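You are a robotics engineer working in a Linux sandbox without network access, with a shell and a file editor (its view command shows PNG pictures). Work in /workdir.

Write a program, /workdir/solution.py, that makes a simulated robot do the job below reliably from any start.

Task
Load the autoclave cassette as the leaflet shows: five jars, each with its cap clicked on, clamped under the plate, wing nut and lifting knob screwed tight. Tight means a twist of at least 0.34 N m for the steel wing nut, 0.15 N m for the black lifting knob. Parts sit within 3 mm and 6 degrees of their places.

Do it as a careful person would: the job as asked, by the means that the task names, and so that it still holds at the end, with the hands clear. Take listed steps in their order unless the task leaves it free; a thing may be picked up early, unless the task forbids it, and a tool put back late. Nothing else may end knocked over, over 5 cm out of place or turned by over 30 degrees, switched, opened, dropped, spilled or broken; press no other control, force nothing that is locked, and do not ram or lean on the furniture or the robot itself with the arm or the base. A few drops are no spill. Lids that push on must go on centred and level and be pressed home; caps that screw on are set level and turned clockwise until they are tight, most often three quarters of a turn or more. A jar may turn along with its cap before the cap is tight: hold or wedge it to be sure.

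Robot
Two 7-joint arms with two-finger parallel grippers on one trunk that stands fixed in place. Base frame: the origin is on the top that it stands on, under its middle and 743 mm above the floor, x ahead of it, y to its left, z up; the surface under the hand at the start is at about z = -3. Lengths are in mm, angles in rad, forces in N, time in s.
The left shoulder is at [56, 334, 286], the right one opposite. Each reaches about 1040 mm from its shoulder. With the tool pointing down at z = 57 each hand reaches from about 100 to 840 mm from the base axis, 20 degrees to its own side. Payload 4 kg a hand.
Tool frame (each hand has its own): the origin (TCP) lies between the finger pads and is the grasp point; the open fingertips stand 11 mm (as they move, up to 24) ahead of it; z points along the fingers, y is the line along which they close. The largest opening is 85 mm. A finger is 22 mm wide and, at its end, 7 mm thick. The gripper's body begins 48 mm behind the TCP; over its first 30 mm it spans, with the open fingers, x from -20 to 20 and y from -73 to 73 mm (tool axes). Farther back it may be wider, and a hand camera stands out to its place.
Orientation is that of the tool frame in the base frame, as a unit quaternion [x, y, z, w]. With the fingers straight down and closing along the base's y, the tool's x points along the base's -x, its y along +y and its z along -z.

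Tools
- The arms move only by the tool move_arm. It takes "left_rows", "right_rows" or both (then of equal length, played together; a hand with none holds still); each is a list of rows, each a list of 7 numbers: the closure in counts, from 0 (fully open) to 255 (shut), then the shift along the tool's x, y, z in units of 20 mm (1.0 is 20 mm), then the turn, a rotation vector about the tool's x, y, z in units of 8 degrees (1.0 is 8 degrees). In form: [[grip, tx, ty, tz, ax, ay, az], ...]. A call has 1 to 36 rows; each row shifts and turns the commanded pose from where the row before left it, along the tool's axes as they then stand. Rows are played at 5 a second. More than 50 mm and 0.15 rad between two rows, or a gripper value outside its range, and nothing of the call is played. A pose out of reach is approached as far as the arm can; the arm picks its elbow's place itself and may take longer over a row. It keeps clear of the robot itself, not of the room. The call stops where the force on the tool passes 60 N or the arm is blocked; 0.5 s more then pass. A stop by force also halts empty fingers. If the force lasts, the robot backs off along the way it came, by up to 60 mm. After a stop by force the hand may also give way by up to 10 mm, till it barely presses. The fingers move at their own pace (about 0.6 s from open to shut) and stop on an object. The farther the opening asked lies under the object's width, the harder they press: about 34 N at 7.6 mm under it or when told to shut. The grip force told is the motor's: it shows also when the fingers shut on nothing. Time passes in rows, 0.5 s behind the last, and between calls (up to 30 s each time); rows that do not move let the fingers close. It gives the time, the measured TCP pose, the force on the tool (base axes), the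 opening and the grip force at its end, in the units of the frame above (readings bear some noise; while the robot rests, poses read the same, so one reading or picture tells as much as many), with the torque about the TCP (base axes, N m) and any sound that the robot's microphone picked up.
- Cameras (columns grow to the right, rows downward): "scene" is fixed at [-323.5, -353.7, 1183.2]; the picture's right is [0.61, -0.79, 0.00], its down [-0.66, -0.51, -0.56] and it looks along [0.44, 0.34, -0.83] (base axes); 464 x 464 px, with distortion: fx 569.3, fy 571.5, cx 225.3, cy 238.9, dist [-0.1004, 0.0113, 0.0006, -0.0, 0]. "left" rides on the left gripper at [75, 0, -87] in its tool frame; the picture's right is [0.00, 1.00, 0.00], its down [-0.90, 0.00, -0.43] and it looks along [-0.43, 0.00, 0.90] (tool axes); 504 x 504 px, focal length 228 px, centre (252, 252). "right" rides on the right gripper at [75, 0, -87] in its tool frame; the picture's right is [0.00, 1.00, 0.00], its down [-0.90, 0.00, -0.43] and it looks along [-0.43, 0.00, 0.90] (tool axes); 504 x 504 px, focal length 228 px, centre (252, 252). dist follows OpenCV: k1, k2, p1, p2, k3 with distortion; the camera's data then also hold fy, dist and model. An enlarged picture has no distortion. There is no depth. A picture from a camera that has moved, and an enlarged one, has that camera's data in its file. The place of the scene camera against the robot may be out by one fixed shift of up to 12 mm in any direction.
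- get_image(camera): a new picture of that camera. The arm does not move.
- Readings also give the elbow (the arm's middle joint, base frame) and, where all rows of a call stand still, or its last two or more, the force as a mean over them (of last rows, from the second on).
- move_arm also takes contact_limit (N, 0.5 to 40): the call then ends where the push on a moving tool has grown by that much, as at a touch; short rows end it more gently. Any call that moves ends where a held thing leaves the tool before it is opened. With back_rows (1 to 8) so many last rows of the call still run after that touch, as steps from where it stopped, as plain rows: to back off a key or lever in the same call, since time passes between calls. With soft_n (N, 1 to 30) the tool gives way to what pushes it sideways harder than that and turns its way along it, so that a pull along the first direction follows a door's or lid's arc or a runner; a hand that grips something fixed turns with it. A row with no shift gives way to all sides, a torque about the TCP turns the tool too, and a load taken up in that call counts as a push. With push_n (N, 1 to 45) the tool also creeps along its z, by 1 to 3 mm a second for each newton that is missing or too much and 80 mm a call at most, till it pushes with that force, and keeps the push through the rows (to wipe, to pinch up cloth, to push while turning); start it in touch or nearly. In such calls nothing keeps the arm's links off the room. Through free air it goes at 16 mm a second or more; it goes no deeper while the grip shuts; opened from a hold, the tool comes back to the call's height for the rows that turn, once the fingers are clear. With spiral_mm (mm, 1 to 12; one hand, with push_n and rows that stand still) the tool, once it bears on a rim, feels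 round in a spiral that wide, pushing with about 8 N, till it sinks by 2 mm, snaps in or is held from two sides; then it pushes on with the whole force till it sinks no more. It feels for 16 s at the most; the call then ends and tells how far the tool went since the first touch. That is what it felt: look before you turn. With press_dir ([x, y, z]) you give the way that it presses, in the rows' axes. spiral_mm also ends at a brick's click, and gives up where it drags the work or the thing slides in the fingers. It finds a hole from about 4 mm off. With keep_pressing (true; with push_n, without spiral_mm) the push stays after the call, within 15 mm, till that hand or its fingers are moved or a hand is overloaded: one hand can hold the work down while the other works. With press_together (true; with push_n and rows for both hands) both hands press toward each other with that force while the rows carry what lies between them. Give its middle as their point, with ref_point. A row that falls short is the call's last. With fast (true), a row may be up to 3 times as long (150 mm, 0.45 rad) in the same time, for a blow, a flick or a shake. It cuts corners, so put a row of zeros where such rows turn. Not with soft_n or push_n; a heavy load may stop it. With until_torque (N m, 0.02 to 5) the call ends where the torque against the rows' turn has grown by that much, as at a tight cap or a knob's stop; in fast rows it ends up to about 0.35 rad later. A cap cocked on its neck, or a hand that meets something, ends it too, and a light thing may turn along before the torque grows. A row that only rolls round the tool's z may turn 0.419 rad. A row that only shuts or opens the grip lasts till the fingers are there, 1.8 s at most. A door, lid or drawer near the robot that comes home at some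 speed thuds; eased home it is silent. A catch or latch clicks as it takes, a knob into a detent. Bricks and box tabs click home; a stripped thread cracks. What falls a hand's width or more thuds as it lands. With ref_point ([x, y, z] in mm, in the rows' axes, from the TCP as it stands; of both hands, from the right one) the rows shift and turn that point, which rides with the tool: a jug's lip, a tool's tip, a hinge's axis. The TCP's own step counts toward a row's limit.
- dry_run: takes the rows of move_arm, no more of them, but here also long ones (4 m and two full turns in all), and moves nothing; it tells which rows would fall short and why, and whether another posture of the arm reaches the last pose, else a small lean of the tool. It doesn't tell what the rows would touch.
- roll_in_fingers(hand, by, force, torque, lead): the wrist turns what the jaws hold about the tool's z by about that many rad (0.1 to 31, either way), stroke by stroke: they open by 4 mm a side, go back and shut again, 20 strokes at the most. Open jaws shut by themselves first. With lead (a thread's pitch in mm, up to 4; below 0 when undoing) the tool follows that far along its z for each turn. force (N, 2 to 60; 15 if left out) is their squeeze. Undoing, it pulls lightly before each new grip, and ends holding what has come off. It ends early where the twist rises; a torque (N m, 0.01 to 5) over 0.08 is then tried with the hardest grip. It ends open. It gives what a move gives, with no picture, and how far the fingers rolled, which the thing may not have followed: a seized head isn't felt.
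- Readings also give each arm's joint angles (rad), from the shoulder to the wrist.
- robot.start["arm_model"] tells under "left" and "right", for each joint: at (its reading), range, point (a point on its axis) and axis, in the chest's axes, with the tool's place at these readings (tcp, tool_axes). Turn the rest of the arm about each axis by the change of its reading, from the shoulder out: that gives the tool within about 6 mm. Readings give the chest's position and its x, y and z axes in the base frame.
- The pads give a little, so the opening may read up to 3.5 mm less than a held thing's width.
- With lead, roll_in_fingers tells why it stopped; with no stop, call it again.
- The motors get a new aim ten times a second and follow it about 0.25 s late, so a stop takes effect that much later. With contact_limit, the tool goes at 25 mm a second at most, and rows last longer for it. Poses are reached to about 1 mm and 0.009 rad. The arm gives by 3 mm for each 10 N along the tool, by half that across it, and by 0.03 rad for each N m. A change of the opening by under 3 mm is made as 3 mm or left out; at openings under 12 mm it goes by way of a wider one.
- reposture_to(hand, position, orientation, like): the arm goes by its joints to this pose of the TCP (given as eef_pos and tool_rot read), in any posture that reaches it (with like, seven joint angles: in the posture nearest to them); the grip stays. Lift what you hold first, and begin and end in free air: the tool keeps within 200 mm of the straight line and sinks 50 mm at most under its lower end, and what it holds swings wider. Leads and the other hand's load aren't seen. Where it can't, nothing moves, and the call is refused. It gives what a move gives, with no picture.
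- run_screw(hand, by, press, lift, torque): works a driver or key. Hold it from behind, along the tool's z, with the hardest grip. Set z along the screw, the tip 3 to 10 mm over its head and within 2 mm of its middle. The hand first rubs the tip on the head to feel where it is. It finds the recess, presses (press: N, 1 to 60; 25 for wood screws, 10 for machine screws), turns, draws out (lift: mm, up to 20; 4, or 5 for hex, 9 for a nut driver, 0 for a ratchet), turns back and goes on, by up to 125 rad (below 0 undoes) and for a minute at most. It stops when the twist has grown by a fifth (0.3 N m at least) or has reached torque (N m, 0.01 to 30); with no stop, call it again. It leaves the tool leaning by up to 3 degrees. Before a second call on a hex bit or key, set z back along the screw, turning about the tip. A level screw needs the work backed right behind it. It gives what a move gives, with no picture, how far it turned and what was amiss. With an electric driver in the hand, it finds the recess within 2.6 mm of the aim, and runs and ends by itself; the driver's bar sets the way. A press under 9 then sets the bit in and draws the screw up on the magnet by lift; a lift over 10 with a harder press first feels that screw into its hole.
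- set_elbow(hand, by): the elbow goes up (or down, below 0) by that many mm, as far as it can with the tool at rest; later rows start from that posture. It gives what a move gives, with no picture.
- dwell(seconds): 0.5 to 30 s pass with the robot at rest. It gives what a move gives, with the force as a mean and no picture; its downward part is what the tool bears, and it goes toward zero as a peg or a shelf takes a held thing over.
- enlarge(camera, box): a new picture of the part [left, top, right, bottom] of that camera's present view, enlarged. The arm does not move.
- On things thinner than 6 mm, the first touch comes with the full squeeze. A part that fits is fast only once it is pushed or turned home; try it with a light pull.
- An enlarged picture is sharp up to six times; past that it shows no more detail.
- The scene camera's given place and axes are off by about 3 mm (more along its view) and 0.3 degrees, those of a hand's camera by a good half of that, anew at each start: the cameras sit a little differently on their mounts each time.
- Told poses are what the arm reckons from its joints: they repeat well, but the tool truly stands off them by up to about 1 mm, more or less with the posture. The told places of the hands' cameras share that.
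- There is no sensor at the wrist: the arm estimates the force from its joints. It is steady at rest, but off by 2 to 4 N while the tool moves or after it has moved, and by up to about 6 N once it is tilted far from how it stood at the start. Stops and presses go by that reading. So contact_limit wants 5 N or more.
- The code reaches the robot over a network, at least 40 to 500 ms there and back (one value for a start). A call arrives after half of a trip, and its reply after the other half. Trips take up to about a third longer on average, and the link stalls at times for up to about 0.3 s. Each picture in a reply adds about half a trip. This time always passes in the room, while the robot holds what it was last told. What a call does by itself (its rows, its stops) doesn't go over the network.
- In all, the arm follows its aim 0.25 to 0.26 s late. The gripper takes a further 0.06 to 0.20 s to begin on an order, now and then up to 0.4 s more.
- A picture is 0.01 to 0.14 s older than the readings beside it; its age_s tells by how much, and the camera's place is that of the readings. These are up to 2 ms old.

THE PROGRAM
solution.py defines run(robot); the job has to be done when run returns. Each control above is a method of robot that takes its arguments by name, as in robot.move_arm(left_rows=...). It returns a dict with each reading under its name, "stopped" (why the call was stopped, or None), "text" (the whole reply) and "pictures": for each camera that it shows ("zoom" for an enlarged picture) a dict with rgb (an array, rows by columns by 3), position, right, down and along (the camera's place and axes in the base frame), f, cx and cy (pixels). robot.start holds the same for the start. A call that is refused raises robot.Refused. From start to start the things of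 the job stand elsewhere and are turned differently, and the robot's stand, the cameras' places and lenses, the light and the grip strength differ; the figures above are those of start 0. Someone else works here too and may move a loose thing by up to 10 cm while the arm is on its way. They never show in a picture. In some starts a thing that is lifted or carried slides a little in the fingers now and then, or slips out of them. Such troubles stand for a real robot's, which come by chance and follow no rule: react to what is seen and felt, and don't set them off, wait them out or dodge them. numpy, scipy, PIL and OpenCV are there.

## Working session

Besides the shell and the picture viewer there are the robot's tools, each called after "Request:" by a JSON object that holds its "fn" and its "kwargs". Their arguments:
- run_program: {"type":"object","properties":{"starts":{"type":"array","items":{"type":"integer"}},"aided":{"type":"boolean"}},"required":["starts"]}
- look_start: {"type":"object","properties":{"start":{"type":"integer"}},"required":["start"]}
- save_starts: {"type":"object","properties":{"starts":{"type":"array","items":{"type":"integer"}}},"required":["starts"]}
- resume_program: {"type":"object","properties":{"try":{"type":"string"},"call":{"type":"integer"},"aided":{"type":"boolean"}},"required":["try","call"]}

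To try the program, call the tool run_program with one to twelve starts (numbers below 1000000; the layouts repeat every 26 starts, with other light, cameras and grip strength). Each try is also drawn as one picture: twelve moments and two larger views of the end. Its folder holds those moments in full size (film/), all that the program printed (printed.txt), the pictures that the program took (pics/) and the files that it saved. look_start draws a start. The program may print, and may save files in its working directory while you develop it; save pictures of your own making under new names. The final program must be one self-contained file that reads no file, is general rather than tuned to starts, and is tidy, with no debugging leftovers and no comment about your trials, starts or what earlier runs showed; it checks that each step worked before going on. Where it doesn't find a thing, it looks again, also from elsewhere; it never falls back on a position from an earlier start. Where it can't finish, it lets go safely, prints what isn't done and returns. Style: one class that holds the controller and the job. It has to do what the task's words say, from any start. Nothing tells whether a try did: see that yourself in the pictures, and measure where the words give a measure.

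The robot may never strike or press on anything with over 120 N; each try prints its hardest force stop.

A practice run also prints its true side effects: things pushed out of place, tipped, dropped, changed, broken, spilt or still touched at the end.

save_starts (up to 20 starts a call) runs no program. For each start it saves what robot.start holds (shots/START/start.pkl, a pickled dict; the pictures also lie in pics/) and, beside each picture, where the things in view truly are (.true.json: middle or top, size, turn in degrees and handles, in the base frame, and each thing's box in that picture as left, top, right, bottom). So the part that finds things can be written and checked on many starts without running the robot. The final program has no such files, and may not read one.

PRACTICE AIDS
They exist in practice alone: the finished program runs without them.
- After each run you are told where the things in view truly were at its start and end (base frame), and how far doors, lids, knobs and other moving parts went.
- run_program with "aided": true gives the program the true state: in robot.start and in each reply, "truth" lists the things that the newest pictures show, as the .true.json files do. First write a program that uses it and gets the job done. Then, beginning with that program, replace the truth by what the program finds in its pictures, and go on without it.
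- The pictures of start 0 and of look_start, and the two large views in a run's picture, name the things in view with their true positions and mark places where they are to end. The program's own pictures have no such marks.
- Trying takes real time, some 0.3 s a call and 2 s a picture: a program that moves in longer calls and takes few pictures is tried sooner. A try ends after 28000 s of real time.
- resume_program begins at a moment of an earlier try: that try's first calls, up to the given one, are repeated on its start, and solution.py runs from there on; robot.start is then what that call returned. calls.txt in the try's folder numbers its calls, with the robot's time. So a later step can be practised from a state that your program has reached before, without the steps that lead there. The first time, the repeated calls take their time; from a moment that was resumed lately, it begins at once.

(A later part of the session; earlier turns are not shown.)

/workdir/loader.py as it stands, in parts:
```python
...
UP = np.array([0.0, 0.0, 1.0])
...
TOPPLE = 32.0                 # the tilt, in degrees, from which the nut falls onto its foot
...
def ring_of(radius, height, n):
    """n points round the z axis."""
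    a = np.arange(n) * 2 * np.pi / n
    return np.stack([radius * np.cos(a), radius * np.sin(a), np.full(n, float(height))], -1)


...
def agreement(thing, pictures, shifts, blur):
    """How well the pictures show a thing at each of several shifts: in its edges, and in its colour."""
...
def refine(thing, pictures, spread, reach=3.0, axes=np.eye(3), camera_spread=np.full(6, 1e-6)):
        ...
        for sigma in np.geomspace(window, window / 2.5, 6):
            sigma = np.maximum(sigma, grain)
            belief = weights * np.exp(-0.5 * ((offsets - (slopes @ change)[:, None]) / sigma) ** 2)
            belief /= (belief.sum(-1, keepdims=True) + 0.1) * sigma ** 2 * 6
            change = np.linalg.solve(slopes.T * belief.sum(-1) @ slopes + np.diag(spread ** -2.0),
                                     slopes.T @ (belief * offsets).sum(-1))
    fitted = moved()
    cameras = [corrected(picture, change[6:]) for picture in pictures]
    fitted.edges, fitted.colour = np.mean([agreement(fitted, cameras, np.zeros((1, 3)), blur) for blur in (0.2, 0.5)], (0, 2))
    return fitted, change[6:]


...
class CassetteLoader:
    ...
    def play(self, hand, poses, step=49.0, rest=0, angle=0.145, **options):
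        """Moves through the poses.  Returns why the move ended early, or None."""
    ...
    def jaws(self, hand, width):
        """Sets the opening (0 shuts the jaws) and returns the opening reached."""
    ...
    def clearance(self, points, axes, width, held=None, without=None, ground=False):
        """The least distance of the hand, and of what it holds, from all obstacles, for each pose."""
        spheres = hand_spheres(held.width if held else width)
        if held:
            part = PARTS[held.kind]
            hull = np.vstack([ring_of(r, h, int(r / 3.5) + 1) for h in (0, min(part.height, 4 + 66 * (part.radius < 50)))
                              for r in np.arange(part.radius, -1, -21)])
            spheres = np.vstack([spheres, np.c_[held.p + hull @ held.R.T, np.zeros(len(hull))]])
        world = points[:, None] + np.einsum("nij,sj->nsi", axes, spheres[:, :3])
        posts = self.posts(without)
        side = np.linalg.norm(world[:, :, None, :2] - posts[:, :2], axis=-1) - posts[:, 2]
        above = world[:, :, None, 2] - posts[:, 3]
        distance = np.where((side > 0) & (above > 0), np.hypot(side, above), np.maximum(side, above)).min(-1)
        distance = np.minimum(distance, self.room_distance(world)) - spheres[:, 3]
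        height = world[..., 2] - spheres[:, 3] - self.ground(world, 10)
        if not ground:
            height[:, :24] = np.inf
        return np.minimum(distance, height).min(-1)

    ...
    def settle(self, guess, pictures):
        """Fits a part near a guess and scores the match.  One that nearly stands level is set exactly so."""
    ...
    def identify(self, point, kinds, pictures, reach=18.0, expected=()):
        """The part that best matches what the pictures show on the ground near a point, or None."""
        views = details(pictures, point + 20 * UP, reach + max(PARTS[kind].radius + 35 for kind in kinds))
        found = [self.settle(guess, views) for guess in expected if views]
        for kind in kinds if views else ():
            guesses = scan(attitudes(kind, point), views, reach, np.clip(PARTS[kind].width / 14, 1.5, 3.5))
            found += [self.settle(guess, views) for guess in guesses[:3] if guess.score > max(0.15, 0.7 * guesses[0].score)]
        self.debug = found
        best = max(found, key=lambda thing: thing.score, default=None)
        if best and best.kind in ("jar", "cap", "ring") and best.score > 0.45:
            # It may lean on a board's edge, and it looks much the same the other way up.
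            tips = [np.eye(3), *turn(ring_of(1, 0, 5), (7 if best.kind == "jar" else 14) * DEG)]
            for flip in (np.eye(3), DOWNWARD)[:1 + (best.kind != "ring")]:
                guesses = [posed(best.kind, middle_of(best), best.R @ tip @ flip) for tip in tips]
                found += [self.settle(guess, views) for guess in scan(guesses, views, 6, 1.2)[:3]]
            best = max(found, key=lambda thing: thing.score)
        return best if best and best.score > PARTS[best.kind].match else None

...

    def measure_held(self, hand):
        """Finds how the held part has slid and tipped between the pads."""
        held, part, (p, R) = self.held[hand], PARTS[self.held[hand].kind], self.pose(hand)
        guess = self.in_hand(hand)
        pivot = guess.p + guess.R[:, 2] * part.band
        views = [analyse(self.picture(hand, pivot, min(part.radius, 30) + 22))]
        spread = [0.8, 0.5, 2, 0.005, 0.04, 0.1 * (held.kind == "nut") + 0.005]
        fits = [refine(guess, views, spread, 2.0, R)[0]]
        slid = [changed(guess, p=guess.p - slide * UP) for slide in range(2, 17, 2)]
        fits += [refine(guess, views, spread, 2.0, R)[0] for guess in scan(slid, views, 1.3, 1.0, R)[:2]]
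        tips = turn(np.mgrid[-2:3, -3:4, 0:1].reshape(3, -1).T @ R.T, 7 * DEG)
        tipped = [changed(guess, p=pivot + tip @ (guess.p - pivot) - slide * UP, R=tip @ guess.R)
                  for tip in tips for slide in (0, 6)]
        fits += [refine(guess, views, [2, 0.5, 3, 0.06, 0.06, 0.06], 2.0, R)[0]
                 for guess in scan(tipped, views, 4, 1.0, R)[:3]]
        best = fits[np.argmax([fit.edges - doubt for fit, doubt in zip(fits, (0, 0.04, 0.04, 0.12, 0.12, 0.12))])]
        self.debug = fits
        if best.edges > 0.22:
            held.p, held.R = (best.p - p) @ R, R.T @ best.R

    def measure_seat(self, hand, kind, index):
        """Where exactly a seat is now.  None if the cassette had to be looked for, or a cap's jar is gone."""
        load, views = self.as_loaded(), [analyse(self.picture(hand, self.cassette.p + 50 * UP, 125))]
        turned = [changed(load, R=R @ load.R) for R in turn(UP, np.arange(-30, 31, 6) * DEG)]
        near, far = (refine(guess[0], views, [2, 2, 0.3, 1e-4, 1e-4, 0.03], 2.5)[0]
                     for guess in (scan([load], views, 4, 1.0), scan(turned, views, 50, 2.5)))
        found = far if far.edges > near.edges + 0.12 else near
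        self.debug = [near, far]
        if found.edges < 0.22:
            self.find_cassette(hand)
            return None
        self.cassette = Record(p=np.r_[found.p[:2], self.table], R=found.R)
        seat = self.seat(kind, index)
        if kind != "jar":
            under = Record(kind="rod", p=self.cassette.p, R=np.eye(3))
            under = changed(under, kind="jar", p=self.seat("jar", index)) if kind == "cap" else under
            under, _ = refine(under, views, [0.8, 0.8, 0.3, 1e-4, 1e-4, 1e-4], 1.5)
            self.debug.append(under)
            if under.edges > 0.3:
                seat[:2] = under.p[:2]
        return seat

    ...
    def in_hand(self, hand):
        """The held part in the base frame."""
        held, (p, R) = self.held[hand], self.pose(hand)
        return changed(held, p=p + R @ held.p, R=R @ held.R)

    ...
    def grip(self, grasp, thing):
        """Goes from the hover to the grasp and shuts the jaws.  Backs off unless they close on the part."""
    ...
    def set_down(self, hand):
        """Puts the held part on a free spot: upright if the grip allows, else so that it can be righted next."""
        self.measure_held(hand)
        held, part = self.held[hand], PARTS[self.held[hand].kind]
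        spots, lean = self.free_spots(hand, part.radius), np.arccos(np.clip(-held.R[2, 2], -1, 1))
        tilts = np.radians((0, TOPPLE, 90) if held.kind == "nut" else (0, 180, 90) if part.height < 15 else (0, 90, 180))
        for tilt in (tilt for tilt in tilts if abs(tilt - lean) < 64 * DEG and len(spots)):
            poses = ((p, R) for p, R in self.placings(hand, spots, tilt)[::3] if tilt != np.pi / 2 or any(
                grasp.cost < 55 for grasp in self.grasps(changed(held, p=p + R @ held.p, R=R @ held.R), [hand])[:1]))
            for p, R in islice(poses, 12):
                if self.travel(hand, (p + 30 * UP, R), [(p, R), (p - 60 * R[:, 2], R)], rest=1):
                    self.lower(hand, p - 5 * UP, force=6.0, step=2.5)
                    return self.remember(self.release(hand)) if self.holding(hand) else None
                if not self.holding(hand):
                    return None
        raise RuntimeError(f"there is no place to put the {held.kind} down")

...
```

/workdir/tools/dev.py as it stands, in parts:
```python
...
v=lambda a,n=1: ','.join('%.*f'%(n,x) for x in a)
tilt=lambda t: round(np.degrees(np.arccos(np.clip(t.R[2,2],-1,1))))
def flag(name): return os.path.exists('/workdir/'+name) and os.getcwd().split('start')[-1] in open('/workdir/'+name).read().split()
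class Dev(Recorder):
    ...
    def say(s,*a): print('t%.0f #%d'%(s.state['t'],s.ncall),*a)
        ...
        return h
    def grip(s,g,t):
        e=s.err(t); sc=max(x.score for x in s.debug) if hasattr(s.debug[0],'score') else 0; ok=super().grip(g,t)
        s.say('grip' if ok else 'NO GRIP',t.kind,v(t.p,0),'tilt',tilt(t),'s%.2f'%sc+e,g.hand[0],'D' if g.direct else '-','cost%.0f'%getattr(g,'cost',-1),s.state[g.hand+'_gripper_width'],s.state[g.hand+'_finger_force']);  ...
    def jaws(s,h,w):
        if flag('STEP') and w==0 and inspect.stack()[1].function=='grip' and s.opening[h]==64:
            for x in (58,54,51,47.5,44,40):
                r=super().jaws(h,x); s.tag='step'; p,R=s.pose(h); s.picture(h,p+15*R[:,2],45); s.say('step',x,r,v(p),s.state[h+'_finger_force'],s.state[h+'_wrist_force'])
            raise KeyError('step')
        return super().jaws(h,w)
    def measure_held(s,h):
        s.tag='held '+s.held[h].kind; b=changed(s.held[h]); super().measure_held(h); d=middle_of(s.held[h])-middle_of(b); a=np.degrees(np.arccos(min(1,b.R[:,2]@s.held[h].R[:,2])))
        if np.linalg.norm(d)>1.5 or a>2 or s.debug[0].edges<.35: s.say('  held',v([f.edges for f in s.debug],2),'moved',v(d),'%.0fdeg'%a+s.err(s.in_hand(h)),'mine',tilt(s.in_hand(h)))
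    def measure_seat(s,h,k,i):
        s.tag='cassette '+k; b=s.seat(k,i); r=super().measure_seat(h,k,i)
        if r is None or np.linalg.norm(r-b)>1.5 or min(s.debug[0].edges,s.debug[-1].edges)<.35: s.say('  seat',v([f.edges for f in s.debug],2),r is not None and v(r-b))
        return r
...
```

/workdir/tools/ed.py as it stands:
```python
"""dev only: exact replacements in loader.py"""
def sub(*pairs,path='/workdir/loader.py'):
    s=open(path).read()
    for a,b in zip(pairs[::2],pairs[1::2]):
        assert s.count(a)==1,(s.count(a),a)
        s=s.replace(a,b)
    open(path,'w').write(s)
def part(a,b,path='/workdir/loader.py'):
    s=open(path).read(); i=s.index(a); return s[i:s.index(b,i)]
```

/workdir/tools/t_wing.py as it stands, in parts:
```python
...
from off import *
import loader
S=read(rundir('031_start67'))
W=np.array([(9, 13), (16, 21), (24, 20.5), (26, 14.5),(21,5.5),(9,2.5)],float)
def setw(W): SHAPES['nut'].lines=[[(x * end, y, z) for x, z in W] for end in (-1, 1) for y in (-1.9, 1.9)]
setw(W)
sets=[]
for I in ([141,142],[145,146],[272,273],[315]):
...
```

```bash
cd /workdir && rm -f NOSCREW resume.txt; cat tools/aid.py | head -20; awk 'length>120{print FNR": "length}' loader.py
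```

```text
"""dev only: truth -> loader's records"""
import numpy as np, sys
sys.path.insert(0,'/workdir')
from loader import *
NAMES={'squash paste jar':'jar','gold press-on cap':'cap','clamping plate':'plate','red buffer ring':'ring','steel wing nut':'nut','black lifting knob':'knob'}
def to_thing(t,boards=()):
    k=NAMES[t['name']]; R=turn(UP,t['yaw']*DEG)
    if t['tilt']>130: R=R@DOWNWARD
    elif t['tilt']>70: R=R@turn(np.array([1.,0,0]),-np.pi/2)
    elif t['tilt']>1 and boards:
        c=np.array(t['centre'],float); b=min(boards,key=lambda b:np.linalg.norm(b.p-c)); l=((c-b.p)@b.R)[:2]; d=np.abs(l)-BOARD[:2]/2
        n=np.maximum(d,0) if d.max()>0 else (d==d.max())*1.0; n=b.R@np.r_[n*np.sign(l),0]; n/=np.linalg.norm(n)
        R=turn(np.cross(UP,n),t['tilt']*DEG)@R
    return Record(kind=k,p=np.array(t['centre'],float)-R[:,2]*PARTS[k].height/2,R=R,tilt=t['tilt'])
def load_world(L,T):
    L.boards=[]
    for t in T:
        if 'base' in t['name']:
            L.table=t['foot_top_z'][0]; L.cassette=Record(kind='cassette',p=np.array([*t['centre'][:2],L.table]),R=turn(UP,(t['yaw']-90)*DEG))
    for t in T:
375: 126
745: 121
907: 124
1286: 121
```

```bash
cd /workdir && python - <<'E'
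import sys; sys.path.insert(0,'tools')
from ed import *
sub('''    fitted.edges, fitted.colour = np.mean([agreement(fitted, cameras, np.zeros((1, 3)), blur) for blur in (0.2, 0.5)], (0, 2))
''','''    scores = [agreement(fitted, cameras, np.zeros((1, 3)), blur) for blur in (0.2, 0.5)]
    fitted.edges, fitted.colour = np.mean(scores, (0, 2))
''',
part('            hull = np.vstack([ring_of(r, h, int(r / 3.5) + 1)','            spheres = np.vstack([spheres, np.c_['),
'''            levels = (0, 4 if held.kind == "plate" else part.height)
            hull = np.vstack([ring_of(r, h, int(r / 3.5) + 1) for h in levels for r in np.arange(part.radius, -1, -21)])
''',
'''            found += [self.settle(guess, views) for guess in guesses[:3] if guess.score > max(0.15, 0.7 * guesses[0].score)]
        self.debug = found
''','''            least = max(0.15, 0.7 * guesses[0].score)
            found += [self.settle(guess, views) for guess in guesses[:3] if guess.score > least]
''',
'''        tilts = np.radians((0, TOPPLE, 90) if held.kind == "nut" else (0, 180, 90) if part.height < 15 else (0, 90, 180))
        for tilt in (tilt for tilt in tilts if abs''','''        tilts = (0, TOPPLE, 90) if held.kind == "nut" else (0, 180, 90) if part.height < 15 else (0, 90, 180)
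        for tilt in (tilt for tilt in np.radians(tilts) if abs''',
'        self.debug = fits\n','','        self.debug = [near, far]\n','','            self.debug.append(under)\n','',
"None if the cassette had to be looked for, or a cap's jar is gone.","None if the cassette had to be looked for.")
sub("def flag(name)",'''import loader
FITS=[]; _refine=loader.refine
def _logged(*a,**k):
    r=_refine(*a,**k); FITS.append(r[0]); del FITS[:-8]; return r
loader.refine=_logged
def flag(name)''',
"sc=max(x.score for x in s.debug) if hasattr(s.debug[0],'score') else 0;","sc=getattr(s,'lastscore',0);",
"    def grip(s,g,t):","    def identify(s,*a,**k): r=super().identify(*a,**k); s.lastscore=r.score if r else 0; return r\n    def grip(s,g,t):",
"super().measure_held(h); d=","FITS.clear(); super().measure_held(h); s.debug=FITS[:]; d=",
"r=super().measure_seat(h,k,i)\n","FITS.clear(); r=super().measure_seat(h,k,i); s.debug=FITS[:]\n",
part("    def jaws(s,h,w):","    def measure_held",'tools/dev.py'),
'''    def play(s,h,poses,*a,**k):
        by=inspect.stack()[1].function if s.held[h] and flag('DROP') else ''
        if by in('pick','follow'):
            rng=s.__dict__.setdefault('rng',np.random.default_rng(int(os.getcwd().split('start')[-1]))); done=s.__dict__.setdefault('dropped',[]); kind=s.held[h].kind
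            if done.count(kind)<1 and rng.random()<(0.12 if kind in('jar','cap') else 0.4)*(1.5 if by=='pick' else 0.5):
                done.append(kind); p=s.aim[h][0]
                first=[(p+(poses[0][0]-p)*rng.uniform(.4,1),poses[0][1])] if by=='pick' else poses[:rng.integers(1,len(poses)//2+2)]
                super().play(h,first,*a); s.say('DROP',kind,v(s.in_hand(h).p-s.table*UP,0),'from cassette %.0f'%np.linalg.norm((s.in_hand(h).p-s.cassette.p)[:2]))
                o=s.opening[h]; s.jaws(h,s.held[h].width+5); s.jaws(h,o); poses=poses[len(first)-1:]
        return super().play(h,poses,*a,**k)
''',path='tools/dev.py')
E
echo "78 79 80 81 82 83" > DROP; python -c "
import sys; sys.path.insert(0,'tools'); import dev"; cp loader.py /tmp/loader_v8.py
```

```text
(no output)
```

Request:
{"fn": "run_program", "kwargs": {"starts": [78,79,80,81,82,83,32,84,85,86], "aided": true}}

```text
start 78: the program ran to its end; ended at 1180 s after 933 calls; force stops 0; side effects: none; picture: runs/036_start78/film.png
truly, at the start (base frame, mm): steel cassette base middle [328.0, 1.0, 68.0], turned -103.0 degrees; squash paste jar middle [491.0, 459.0, 32.0], turned 120.0 degrees; squash paste jar middle [479.0, -19.0, 32.0], turned 65.0 degrees; squash paste jar middle [526.0, 245.0, 40.0], turned -175.0 degrees; squash paste jar middle [288.0, 483.0, 32.0], turned -21.0 degrees; squash paste jar middle [471.0, 64.0, 32.0], turned 162.0 degrees; clamping plate middle [364.0, -253.0, 15.0], turned -100.0 degrees; gold press-on cap middle [274.0, 343.0, 10.0], turned -33.0 degrees; gold press-on cap middle [456.0, 337.0, 10.0], turned 81.0 degrees; gold press-on cap middle [397.0, 490.0, 2.0], turned -122.0 degrees; gold press-on cap middle [149.0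, 226.0, 2.0], turned 45.0 degrees; gold press-on cap middle [324.0, 165.0, 10.0], turned -129.0 degrees; steel wing nut middle [114.0, -122.0, 7.0], turned 82.0 degrees; black lifting knob middle [195.0, -226.0, 19.0], turned 97.0 degrees; paste jar board middle [403.0, 278.0, 1.0], turned -100.0 degrees; cassette parts board middle [314.0, -245.0, 1.0], turned -100.0 degrees
truly, at the end (base frame, mm): steel cassette base middle [327.0, 0.0, 68.0], turned -103.0 degrees; squash paste jar middle [269.0, 14.0, 43.0], turned 128.0 degrees; squash paste jar middle [383.0, 23.0, 44.0], turned 93.0 degrees; squash paste jar middle [367.0, -46.0, 43.0], turned -74.0 degrees; squash paste jar middle [297.0, -51.0, 43.0], turned 73.0 degrees; clamping plate middle [327.0, 0.0, 92.0], turned -63.0 degrees; red buffer ring middle [327.0, 0.0, 108.0], turned -123.0 degrees; gold press-on cap middle [367.0, -46.0, 76.0], turned -46.0 degrees; gold press-on cap middle [297.0, -51.0, 76.0], turned -118.0 degrees; steel wing nut middle [327.0, 0.0, 124.0], turned 139.0 degrees; black lifting knob middle [327.0, 0.0, 149.0], turned 62.0 degrees; red geranium middle [493.0, -617.0, 254.0], turned 80.0 degrees; pink balsam middle [328.0, -592.0, 233.0], turned 80.0 degrees
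truly, parts that move: radio volume knob turns from 0 (shut) to 270 (open) degrees: 0 at the start, 0 to 0 on the way, 0 at the end; radio tuning knob turns from 0 (shut) to 270 (open) degrees: 0 at the start, 0 to 0 on the way, 0 at the end

start 79: the program ran to its end; ended at 1363 s after 1093 calls; force stops 0; side effects: none; picture: runs/036_start79/film.png
truly, at the start (base frame, mm): steel cassette base middle [373.0, -81.0, 68.0], turned -98.0 degrees; squash paste jar middle [381.0, 80.0, 40.0], turned -102.0 degrees; squash paste jar middle [528.0, 249.0, 40.0], turned 21.0 degrees; squash paste jar middle [156.0, 270.0, 32.0], turned 94.0 degrees; squash paste jar middle [304.0, 243.0, 40.0], turned 105.0 degrees; squash paste jar middle [221.0, 173.0, 32.0], turned 35.0 degrees; clamping plate middle [372.0, -364.0, 15.0], turned -99.0 degrees; red buffer ring middle [227.0, -147.0, 3.0], turned -87.0 degrees; gold press-on cap middle [169.0, 81.0, 2.0], turned -118.0 degrees; gold press-on cap middle [420.0, 391.0, 2.0], turned -111.0 degrees; gold press-on cap middle [547.0, 351.0, 2.0], turned -14.0 degrees; gold press-on cap middle [511.0, 53.0, 9.0], turned -151.0 degrees; gold press-on cap middle [181.0, -30.0, 2.0], turned 26.0 degrees; steel wing nut middle [167.0, -490.0, 7.0], turned -170.0 degrees; cassette leaflet middle [692.0, 161.0, 129.0], turned -102.0 degrees; paste jar board middle [407.0, 191.0, 1.0], turned -99.0 degrees
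truly, at the end (base frame, mm): steel cassette base middle [373.0, -81.0, 68.0], turned -98.0 degrees; squash paste jar middle [426.0, -55.0, 43.0], turned -67.0 degrees; squash paste jar middle [364.0, -23.0, 43.0], turned -40.0 degrees; squash paste jar middle [417.0, -124.0, 43.0], turned 45.0 degrees; squash paste jar middle [314.0, -74.0, 43.0], turned 145.0 degrees; squash paste jar middle [347.0, -136.0, 43.0], turned -1.0 degrees; clamping plate middle [373.0, -82.0, 92.0], turned -75.0 degrees; red buffer ring middle [373.0, -82.0, 108.0], turned -56.0 degrees; steel wing nut middle [373.0, -81.0, 124.0], turned -131.0 degrees; black lifting knob middle [373.0, -81.0, 149.0], turned 0.0 degrees
truly, parts that move: radio volume knob turns from 0 (shut) to 270 (open) degrees: 0 at the start, 0 to 0 on the way, 0 at the end; microwave timer dial turns from 0 (shut) to 300 (open) degrees: 0 at the start, 0 to 0 on the way, 0 at the end

start 80: the program ran to its end; ended at 1294 s after 1011 calls; force stops 0; side effects: none; picture: runs/036_start80/film.png
truly, at the start (base frame, mm): steel cassette base middle [354.0, 22.0, 67.0], turned -89.0 degrees; squash paste jar middle [395.0, 470.0, 31.0], turned 93.0 degrees; squash paste jar middle [308.0, 205.0, 39.0], turned -164.0 degrees; squash paste jar middle [499.0, 23.0, 31.0], turned -19.0 degrees; squash paste jar middle [252.0, 380.0, 39.0], turned -10.0 degrees; squash paste jar middle [318.0, 504.0, 31.0], turned 108.0 degrees; clamping plate middle [405.0, -212.0, 14.0], turned -88.0 degrees; red buffer ring middle [216.0, -274.0, 10.0], turned -106.0 degrees; gold press-on cap middle [87.0, 153.0, 2.0], turned 42.0 degrees; gold press-on cap middle [165.0, 4.0, 2.0], turned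 131.0 degrees; gold press-on cap middle [192.0, 263.0, 10.0], turned 99.0 degrees; gold press-on cap middle [391.0, 281.0, 10.0], turned -55.0 degrees; gold press-on cap middle [203.0, 499.0, 2.0], turned 79.0 degrees; steel wing nut middle [150.0, -151.0, 7.0], turned 60.0 degrees; black lifting knob middle [116.0, -72.0, 10.0], turned -72.0 degrees; cassette leaflet middle [621.0, 362.0, 129.0], turned -88.0 degrees
truly, at the end (base frame, mm): steel cassette base middle [355.0, 21.0, 67.0], turned -91.0 degrees; squash paste jar middle [296.0, 23.0, 43.0], turned -114.0 degrees; squash paste jar middle [403.0, -16.0, 43.0], turned -39.0 degrees; squash paste jar middle [336.0, -36.0, 43.0], turned -111.0 degrees; clamping plate middle [355.0, 22.0, 91.0], turned -61.0 degrees; red buffer ring middle [356.0, 21.0, 107.0], turned -76.0 degrees; gold press-on cap middle [336.0, -36.0, 76.0], turned 117.0 degrees; gold press-on cap middle [296.0, 23.0, 76.0], turned -106.0 degrees; gold press-on cap middle [403.0, -16.0, 76.0], turned -102.0 degrees; steel wing nut middle [355.0, 21.0, 124.0], turned -7.0 degrees; black lifting knob middle [355.0, 21.0, 148.0], turned 118.0 degrees; pink balsam middle [440.0, -551.0, 232.0], turned 92.0 degrees; red geranium middle [607.0, -541.0, 254.0], turned 92.0 degrees
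truly, parts that move: radio volume knob turns from 0 (shut) to 270 (open) degrees: 0 at the start, 0 to 0 on the way, 0 at the end

start 81: the program ran to its end; ended at 1282 s after 1051 calls; force stops 0; side effects: none; picture: runs/036_start81/film.png
truly, at the start (base frame, mm): steel cassette base middle [301.0, 88.0, 67.0], turned -84.0 degrees; squash paste jar middle [291.0, 551.0, 31.0], turned -150.0 degrees; squash paste jar middle [38.0, 452.0, 31.0], turned -112.0 degrees; squash paste jar middle [46.0, 206.0, 31.0], turned 178.0 degrees; squash paste jar middle [403.0, 301.0, 39.0], turned -168.0 degrees; squash paste jar middle [105.0, 73.0, 31.0], turned 0.0 degrees; clamping plate middle [372.0, -152.0, 14.0], turned -90.0 degrees; red buffer ring middle [131.0, -1.0, 2.0], turned 150.0 degrees; gold press-on cap middle [393.0, 437.0, 10.0], turned -59.0 degrees; gold press-on cap middle [191.0, 276.0, 10.0], turned 30.0 degrees; gold press-on cap middle [236.0, 379.0, 10.0], turned -102.0 degrees; gold press-on cap middle [412.0, 556.0, 2.0], turned 69.0 degrees; gold press-on cap middle [480.0, 124.0, 2.0], turned 90.0 degrees; steel wing nut middle [354.0, -338.0, 6.0], turned -71.0 degrees; black lifting knob middle [175.0, -317.0, 10.0], turned -73.0 degrees; cassette leaflet middle [603.0, 405.0, 128.0], turned -88.0 degrees
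truly, at the end (base frame, mm): steel cassette base middle [301.0, 89.0, 67.0], turned -84.0 degrees; squash paste jar middle [347.0, 128.0, 43.0], turned 70.0 degrees; squash paste jar middle [289.0, 31.0, 43.0], turned 40.0 degrees; squash paste jar middle [242.0, 83.0, 43.0], turned 0.0 degrees; squash paste jar middle [354.0, 59.0, 43.0], turned 126.0 degrees; clamping plate middle [301.0, 90.0, 91.0], turned -52.0 degrees; red buffer ring middle [301.0, 90.0, 107.0], turned 137.0 degrees; gold press-on cap middle [289.0, 31.0, 75.0], turned -165.0 degrees; gold press-on cap middle [354.0, 59.0, 75.0], turned 75.0 degrees; steel wing nut middle [301.0, 89.0, 123.0], turned -35.0 degrees; black lifting knob middle [301.0, 89.0, 148.0], turned -133.0 degrees; red geranium middle [568.0, -491.0, 253.0], turned 91.0 degrees; pink balsam middle [402.0, -498.0, 232.0], turned 91.0 degrees
truly, parts that move: radio tuning knob turns from 0 (shut) to 270 (open) degrees: 0 at the start, 0 to 0 on the way, 0 at the end; radio volume knob turns from 0 (shut) to 270 (open) degrees: 0 at the start, 0 to 0 on the way, 0 at the end

start 82: the program ran to its end; ended at 1227 s after 976 calls; force stops 0; side effects: none; picture: runs/036_start82/film.png
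truly, at the start (base frame, mm): steel cassette base middle [334.0, 74.0, 64.0], turned -77.0 degrees; squash paste jar middle [320.0, 411.0, 36.0], turned -77.0 degrees; squash paste jar middle [54.0, 448.0, 28.0], turned -111.0 degrees; squash paste jar middle [347.0, 330.0, 36.0], turned -26.0 degrees; squash paste jar middle [283.0, 498.0, 28.0], turned -156.0 degrees; squash paste jar middle [256.0, 377.0, 36.0], turned -2.0 degrees; clamping plate middle [449.0, -230.0, 11.0], turned -76.0 degrees; red buffer ring middle [165.0, -135.0, -1.0], turned -27.0 degrees; gold press-on cap middle [541.0, 66.0, -1.0], turned 29.0 degrees; gold press-on cap middle [132.0, 35.0, -1.0], turned -41.0 degrees; gold press-on cap middle [136.0, 127.0, -1.0], turned -69.0 degrees; steel wing nut middle [310.0, -74.0, 3.0], turned 164.0 degrees; black lifting knob middle [311.0, -217.0, 15.0], turned -22.0 degrees; cassette leaflet middle [562.0, 403.0, 125.0], turned -77.0 degrees; cassette parts board middle [400.0, -243.0, -3.0], turned -76.0 degrees; paste jar board middle [287.0, 305.0, -3.0], turned -77.0 degrees
truly, at the end (base frame, mm): steel cassette base middle [335.0, 75.0, 64.0], turned -77.0 degrees; squash paste jar middle [375.0, 120.0, 40.0], turned -177.0 degrees; squash paste jar middle [330.0, 15.0, 40.0], turned 82.0 degrees; squash paste jar middle [390.0, 50.0, 40.0], turned -68.0 degrees; squash paste jar middle [303.0, 127.0, 40.0], turned 176.0 degrees; squash paste jar middle [276.0, 63.0, 40.0], turned -156.0 degrees; clamping plate middle [334.0, 76.0, 88.0], turned -33.0 degrees; red buffer ring middle [335.0, 75.0, 104.0], turned 13.0 degrees; gold press-on cap middle [303.0, 127.0, 72.0], turned 148.0 degrees; gold press-on cap middle [390.0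, 50.0, 72.0], turned 21.0 degrees; gold press-on cap middle [330.0, 15.0, 72.0], turned 97.0 degrees; gold press-on cap middle [276.0, 63.0, 72.0], turned -75.0 degrees; steel wing nut middle [335.0, 75.0, 120.0], turned 143.0 degrees; black lifting knob middle [335.0, 75.0, 145.0], turned -65.0 degrees; pink balsam middle [549.0, -528.0, 229.0], turned 103.0 degrees; red geranium middle [711.0, -488.0, 250.0], turned 103.0 degrees
truly, parts that move: radio volume knob turns from 0 (shut) to 270 (open) degrees: 0 at the start, 0 to 0 on the way, 0 at the end; radio tuning knob turns from 0 (shut) to 270 (open) degrees: 0 at the start, 0 to 0 on the way, 0 at the end

start 83: the program ran to its end; ended at 1274 s after 968 calls; force stops 0; side effects: none; picture: runs/036_start83/film.png
truly, at the start (base frame, mm): steel cassette base middle [362.0, 70.0, 68.0], turned -99.0 degrees; squash paste jar middle [483.0, 458.0, 40.0], turned -178.0 degrees; squash paste jar middle [72.0, 445.0, 32.0], turned -120.0 degrees; squash paste jar middle [485.0, 342.0, 40.0], turned -153.0 degrees; squash paste jar middle [227.0, 551.0, 32.0], turned -31.0 degrees; squash paste jar middle [278.0, 421.0, 40.0], turned -141.0 degrees; clamping plate middle [424.0, -180.0, 15.0], turned -89.0 degrees; red buffer ring middle [217.0, -358.0, 3.0], turned -51.0 degrees; gold press-on cap middle [162.0, 59.0, 3.0], turned 146.0 degrees; gold press-on cap middle [324.0, 348.0, 11.0], turned -89.0 degrees; gold press-on cap middle [151.0, 216.0, 3.0], turned -38.0 degrees; gold press-on cap middle [308.0, 536.0, 3.0], turned -86.0 degrees; gold press-on cap middle [508.0, 231.0, 8.0], turned -33.0 degrees; steel wing nut middle [298.0, -351.0, 8.0], turned -24.0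 degrees; black lifting knob middle [253.0, -123.0, 19.0], turned -44.0 degrees; cassette leaflet middle [653.0, 390.0, 130.0], turned -89.0 degrees
truly, at the end (base frame, mm): steel cassette base middle [362.0, 70.0, 68.0], turned -99.0 degrees; squash paste jar middle [417.0, 96.0, 44.0], turned 160.0 degrees; squash paste jar middle [405.0, 27.0, 44.0], turned 86.0 degrees; squash paste jar middle [354.0, 129.0, 44.0], turned 137.0 degrees; squash paste jar middle [303.0, 80.0, 44.0], turned -43.0 degrees; squash paste jar middle [335.0, 17.0, 44.0], turned 91.0 degrees; clamping plate middle [362.0, 69.0, 93.0], turned -69.0 degrees; red buffer ring middle [362.0, 69.0, 109.0], turned -11.0 degrees; gold press-on cap middle [405.0, 27.0, 77.0], turned -175.0 degrees; steel wing nut middle [362.0, 70.0, 125.0], turned 75.0 degrees; black lifting knob middle [362.0, 70.0, 150.0], turned 6.0 degrees; pink balsam middle [453.0, -520.0, 234.0], turned 91.0 degrees; red geranium middle [619.0, -513.0, 255.0], turned 91.0 degrees
truly, parts that move: radio volume knob turns from 0 (shut) to 270 (open) degrees: 0 at the start, 0 to 0 on the way, 0 at the end

start 32: the program ran to its end; ended at 1072 s after 848 calls; force stops 0; side effects: none; picture: runs/036_start32/film.png
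truly, at the start (base frame, mm): steel cassette base middle [319.0, -17.0, 70.0], turned -89.0 degrees; squash paste jar middle [312.0, 145.0, 42.0], turned 112.0 degrees; squash paste jar middle [398.0, 265.0, 42.0], turned 102.0 degrees; squash paste jar middle [463.0, 124.0, 42.0], turned 86.0 degrees; squash paste jar middle [318.0, 325.0, 42.0], turned -170.0 degrees; squash paste jar middle [293.0, 222.0, 42.0], turned -93.0 degrees; clamping plate middle [383.0, -286.0, 17.0], turned -89.0 degrees; red buffer ring middle [314.0, -143.0, 5.0], turned 169.0 degrees; gold press-on cap middle [279.0, 411.0, 4.0], turned -145.0 degrees; gold press-on cap middle [159.0, 122.0, 9.0], turned 146.0 degrees; gold press-on cap middle [404.0, 451.0, 4.0], turned -76.0 degrees; gold press-on cap middle [39.0, 150.0, 4.0], turned -120.0 degrees; gold press-on cap middle [223.0, 311.0, 12.0], turned -134.0 degrees; steel wing nut middle [218.0, -141.0, 9.0], turned -171.0 degrees; black lifting knob middle [153.0, -121.0, 13.0], turned -159.0 degrees; cassette leaflet middle [614.0, 265.0, 131.0], turned -87.0 degrees
truly, at the end (base frame, mm): steel cassette base middle [322.0, -16.0, 70.0], turned -93.0 degrees; squash paste jar middle [372.0, 18.0, 45.0], turned 19.0 degrees; squash paste jar middle [369.0, -53.0, 45.0], turned 46.0 degrees; squash paste jar middle [300.0, -72.0, 45.0], turned -147.0 degrees; squash paste jar middle [262.0, -14.0, 45.0], turned -128.0 degrees; clamping plate middle [322.0, -15.0, 94.0], turned -82.0 degrees; red buffer ring middle [321.0, -15.0, 110.0], turned 176.0 degrees; gold press-on cap middle [300.0, -72.0, 78.0], turned 122.0 degrees; gold press-on cap middle [369.0, -53.0, 78.0], turned 140.0 degrees; steel wing nut middle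 [322.0, -16.0, 126.0], turned 144.0 degrees; black lifting knob middle [322.0, -16.0, 151.0], turned -160.0 degrees; red geranium middle [577.0, -619.0, 256.0], turned 91.0 degrees; pink balsam middle [411.0, -626.0, 235.0], turned 91.0 degrees
truly, parts that move: radio volume knob turns from 0 (shut) to 270 (open) degrees: 0 at the start, 0 to 0 on the way, 0 at the end

start 84: the program ran to its end; ended at 1116 s after 862 calls; force stops 0; side effects: none; picture: runs/036_start84/film.png
truly, at the start (base frame, mm): steel cassette base middle [319.0, -17.0, 70.0], turned -89.0 degrees; squash paste jar middle [312.0, 145.0, 42.0], turned 112.0 degrees; squash paste jar middle [398.0, 265.0, 42.0], turned 102.0 degrees; squash paste jar middle [463.0, 124.0, 42.0], turned 86.0 degrees; squash paste jar middle [318.0, 325.0, 42.0], turned -170.0 degrees; squash paste jar middle [293.0, 222.0, 42.0], turned -93.0 degrees; clamping plate middle [383.0, -286.0, 17.0], turned -89.0 degrees; red buffer ring middle [314.0, -143.0, 5.0], turned 169.0 degrees; gold press-on cap middle [279.0, 411.0, 4.0], turned -145.0 degrees; gold press-on cap middle [159.0, 122.0, 9.0], turned 146.0 degrees; gold press-on cap middle [404.0, 451.0, 4.0], turned -76.0 degrees; gold press-on cap middle [39.0, 150.0, 4.0], turned -120.0 degrees; gold press-on cap middle [223.0, 311.0, 12.0], turned -134.0 degrees; steel wing nut middle [218.0, -141.0, 9.0], turned -171.0 degrees; black lifting knob middle [153.0, -121.0, 13.0], turned -159.0 degrees; cassette leaflet middle [614.0, 265.0, 131.0], turned -87.0 degrees
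truly, at the end (base frame, mm): steel cassette base middle [314.0, -9.0, 70.0], turned -89.0 degrees; squash paste jar middle [253.0, -9.0, 45.0], turned 12.0 degrees; squash paste jar middle [363.0, 27.0, 45.0], turned 1.0 degrees; squash paste jar middle [363.0, -43.0, 45.0], turned -117.0 degrees; squash paste jar middle [296.0, -67.0, 45.0], turned -52.0 degrees; clamping plate middle [314.0, -8.0, 94.0], turned -79.0 degrees; red buffer ring middle [314.0, -8.0, 110.0], turned 179.0 degrees; gold press-on cap middle [363.0, -43.0, 78.0], turned 179.0 degrees; gold press-on cap middle [254.0, -9.0, 78.0], turned 77.0 degrees; gold press-on cap middle [296.0, -67.0, 78.0], turned 172.0 degrees; steel wing nut middle [314.0, -9.0, 126.0], turned 142.0 degrees; black lifting knob middle [314.0, -9.0, 151.0], turned -125.0 degrees; red geranium middle [577.0, -619.0, 256.0], turned 91.0 degrees; pink balsam middle [411.0, -626.0, 235.0], turned 91.0 degrees
truly, parts that move: radio volume knob turns from 0 (shut) to 270 (open) degrees: 0 at the start, 0 to 0 on the way, 0 at the end

start 85: the program ran to its end; ended at 1199 s after 842 calls; force stops 0; side effects: none; picture: runs/036_start85/film.png
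truly, at the start (base frame, mm): steel cassette base middle [372.0, -52.0, 71.0], turned -79.0 degrees; squash paste jar middle [49.0, 96.0, 35.0], turned -175.0 degrees; squash paste jar middle [461.0, 205.0, 43.0], turned -147.0 degrees; squash paste jar middle [291.0, 80.0, 43.0], turned 96.0 degrees; squash paste jar middle [216.0, 328.0, 35.0], turned 175.0 degrees; squash paste jar middle [381.0, 176.0, 43.0], turned 62.0 degrees; clamping plate middle [453.0, -316.0, 18.0], turned -71.0 degrees; red buffer ring middle [388.0, -491.0, 6.0], turned -65.0 degrees; gold press-on cap middle [546.0, -26.0, 5.0], turned -100.0 degrees; gold press-on cap middle [356.0, 418.0, 5.0], turned 15.0 degrees; gold press-on cap middle [93.0, 13.0, 5.0], turned 40.0 degrees; gold press-on cap middle [189.0, 37.0, 10.0], turned 46.0 degrees; gold press-on cap middle [185.0, -120.0, 5.0], turned 95.0 degrees; steel wing nut middle [307.0, -453.0, 18.0], turned -45.0 degrees; black lifting knob middle [249.0, -216.0, 14.0], turned 39.0 degrees; cassette leaflet middle [603.0, 279.0, 132.0], turned -80.0 degrees
truly, at the end (base frame, mm): steel cassette base middle [372.0, -53.0, 71.0], turned -79.0 degrees; squash paste jar middle [313.0, -64.0, 46.0], turned 151.0 degrees; squash paste jar middle [427.0, -79.0, 46.0], turned 173.0 degrees; squash paste jar middle [365.0, -112.0, 46.0], turned -172.0 degrees; clamping plate middle [373.0, -53.0, 95.0], turned -30.0 degrees; red buffer ring middle [373.0, -53.0, 111.0], turned -5.0 degrees; steel wing nut middle [372.0, -53.0, 127.0], turned 65.0 degrees; black lifting knob middle [372.0, -53.0, 152.0], turned -142.0 degrees
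truly, parts that move: radio volume knob turns from 0 (shut) to 270 (open) degrees: 0 at the start, 0 to 0 on the way, 0 at the end

start 86: the program ran to its end; ended at 1555 s after 1131 calls; force stops 0; side effects: none; picture: runs/036_start86/film.png
truly, at the start (base frame, mm): steel cassette base middle [367.0, 79.0, 65.0], turned -87.0 degrees; squash paste jar middle [422.0, 497.0, 29.0], turned -59.0 degrees; squash paste jar middle [567.0, 129.0, 29.0], turned 4.0 degrees; squash paste jar middle [226.0, 229.0, 37.0], turned -87.0 degrees; squash paste jar middle [185.0, 104.0, 29.0], turned -133.0 degrees; squash paste jar middle [533.0, 287.0, 34.0], turned 75.0 degrees; clamping plate middle [413.0, -205.0, 12.0], turned -78.0 degrees; red buffer ring middle [334.0, -48.0, 0.0], turned 109.0 degrees; gold press-on cap middle [548.0, 1.0, 0.0], turned -117.0 degrees; gold press-on cap middle [358.0, 283.0, 8.0], turned 45.0 degrees; gold press-on cap middle [142.0, 253.0, 0.0], turned 46.0 degrees; gold press-on cap middle [218.0, 14.0, 0.0], turned -100.0 degrees; steel wing nut middle [127.0, -60.0, 5.0], turned -111.0 degrees; black lifting knob middle [243.0, -253.0, 16.0], turned 83.0 degrees; cassette leaflet middle [641.0, 395.0, 127.0], turned -87.0 degrees; cassette parts board middle [364.0, -215.0, -2.0], turned -78.0 degrees
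truly, at the end (base frame, mm): steel cassette base middle [368.0, 80.0, 65.0], turned -87.0 degrees; squash paste jar middle [419.0, 48.0, 41.0], turned -147.0 degrees; squash paste jar middle [347.0, 137.0, 41.0], turned 168.0 degrees; squash paste jar middle [307.0, 78.0, 41.0], turned -127.0 degrees; squash paste jar middle [352.0, 23.0, 41.0], turned -42.0 degrees; clamping plate middle [368.0, 80.0, 90.0], turned -63.0 degrees; red buffer ring middle [367.0, 81.0, 106.0], turned 128.0 degrees; gold press-on cap middle [419.0, 48.0, 74.0], turned -119.0 degrees; gold press-on cap middle [352.0, 23.0, 74.0], turned 70.0 degrees; gold press-on cap middle [307.0, 78.0, 74.0], turned -91.0 degrees; steel wing nut middle [368.0, 80.0, 122.0], turned -27.0 degrees; black lifting knob middle [368.0, 80.0, 147.0], turned 167.0 degrees; pink balsam middle [472.0, -521.0, 231.0], turned 93.0 degrees; red geranium middle [638.0, -508.0, 252.0], turned 93.0 degrees
truly, parts that move: radio volume knob turns from 0 (shut) to 270 (open) degrees: 0 at the start, 0 to 0 on the way, 0 at the end; microwave timer dial turns from 0 (shut) to 300 (open) degrees: 0 at the start, 0 to 0 on the way, 0 at the end
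```

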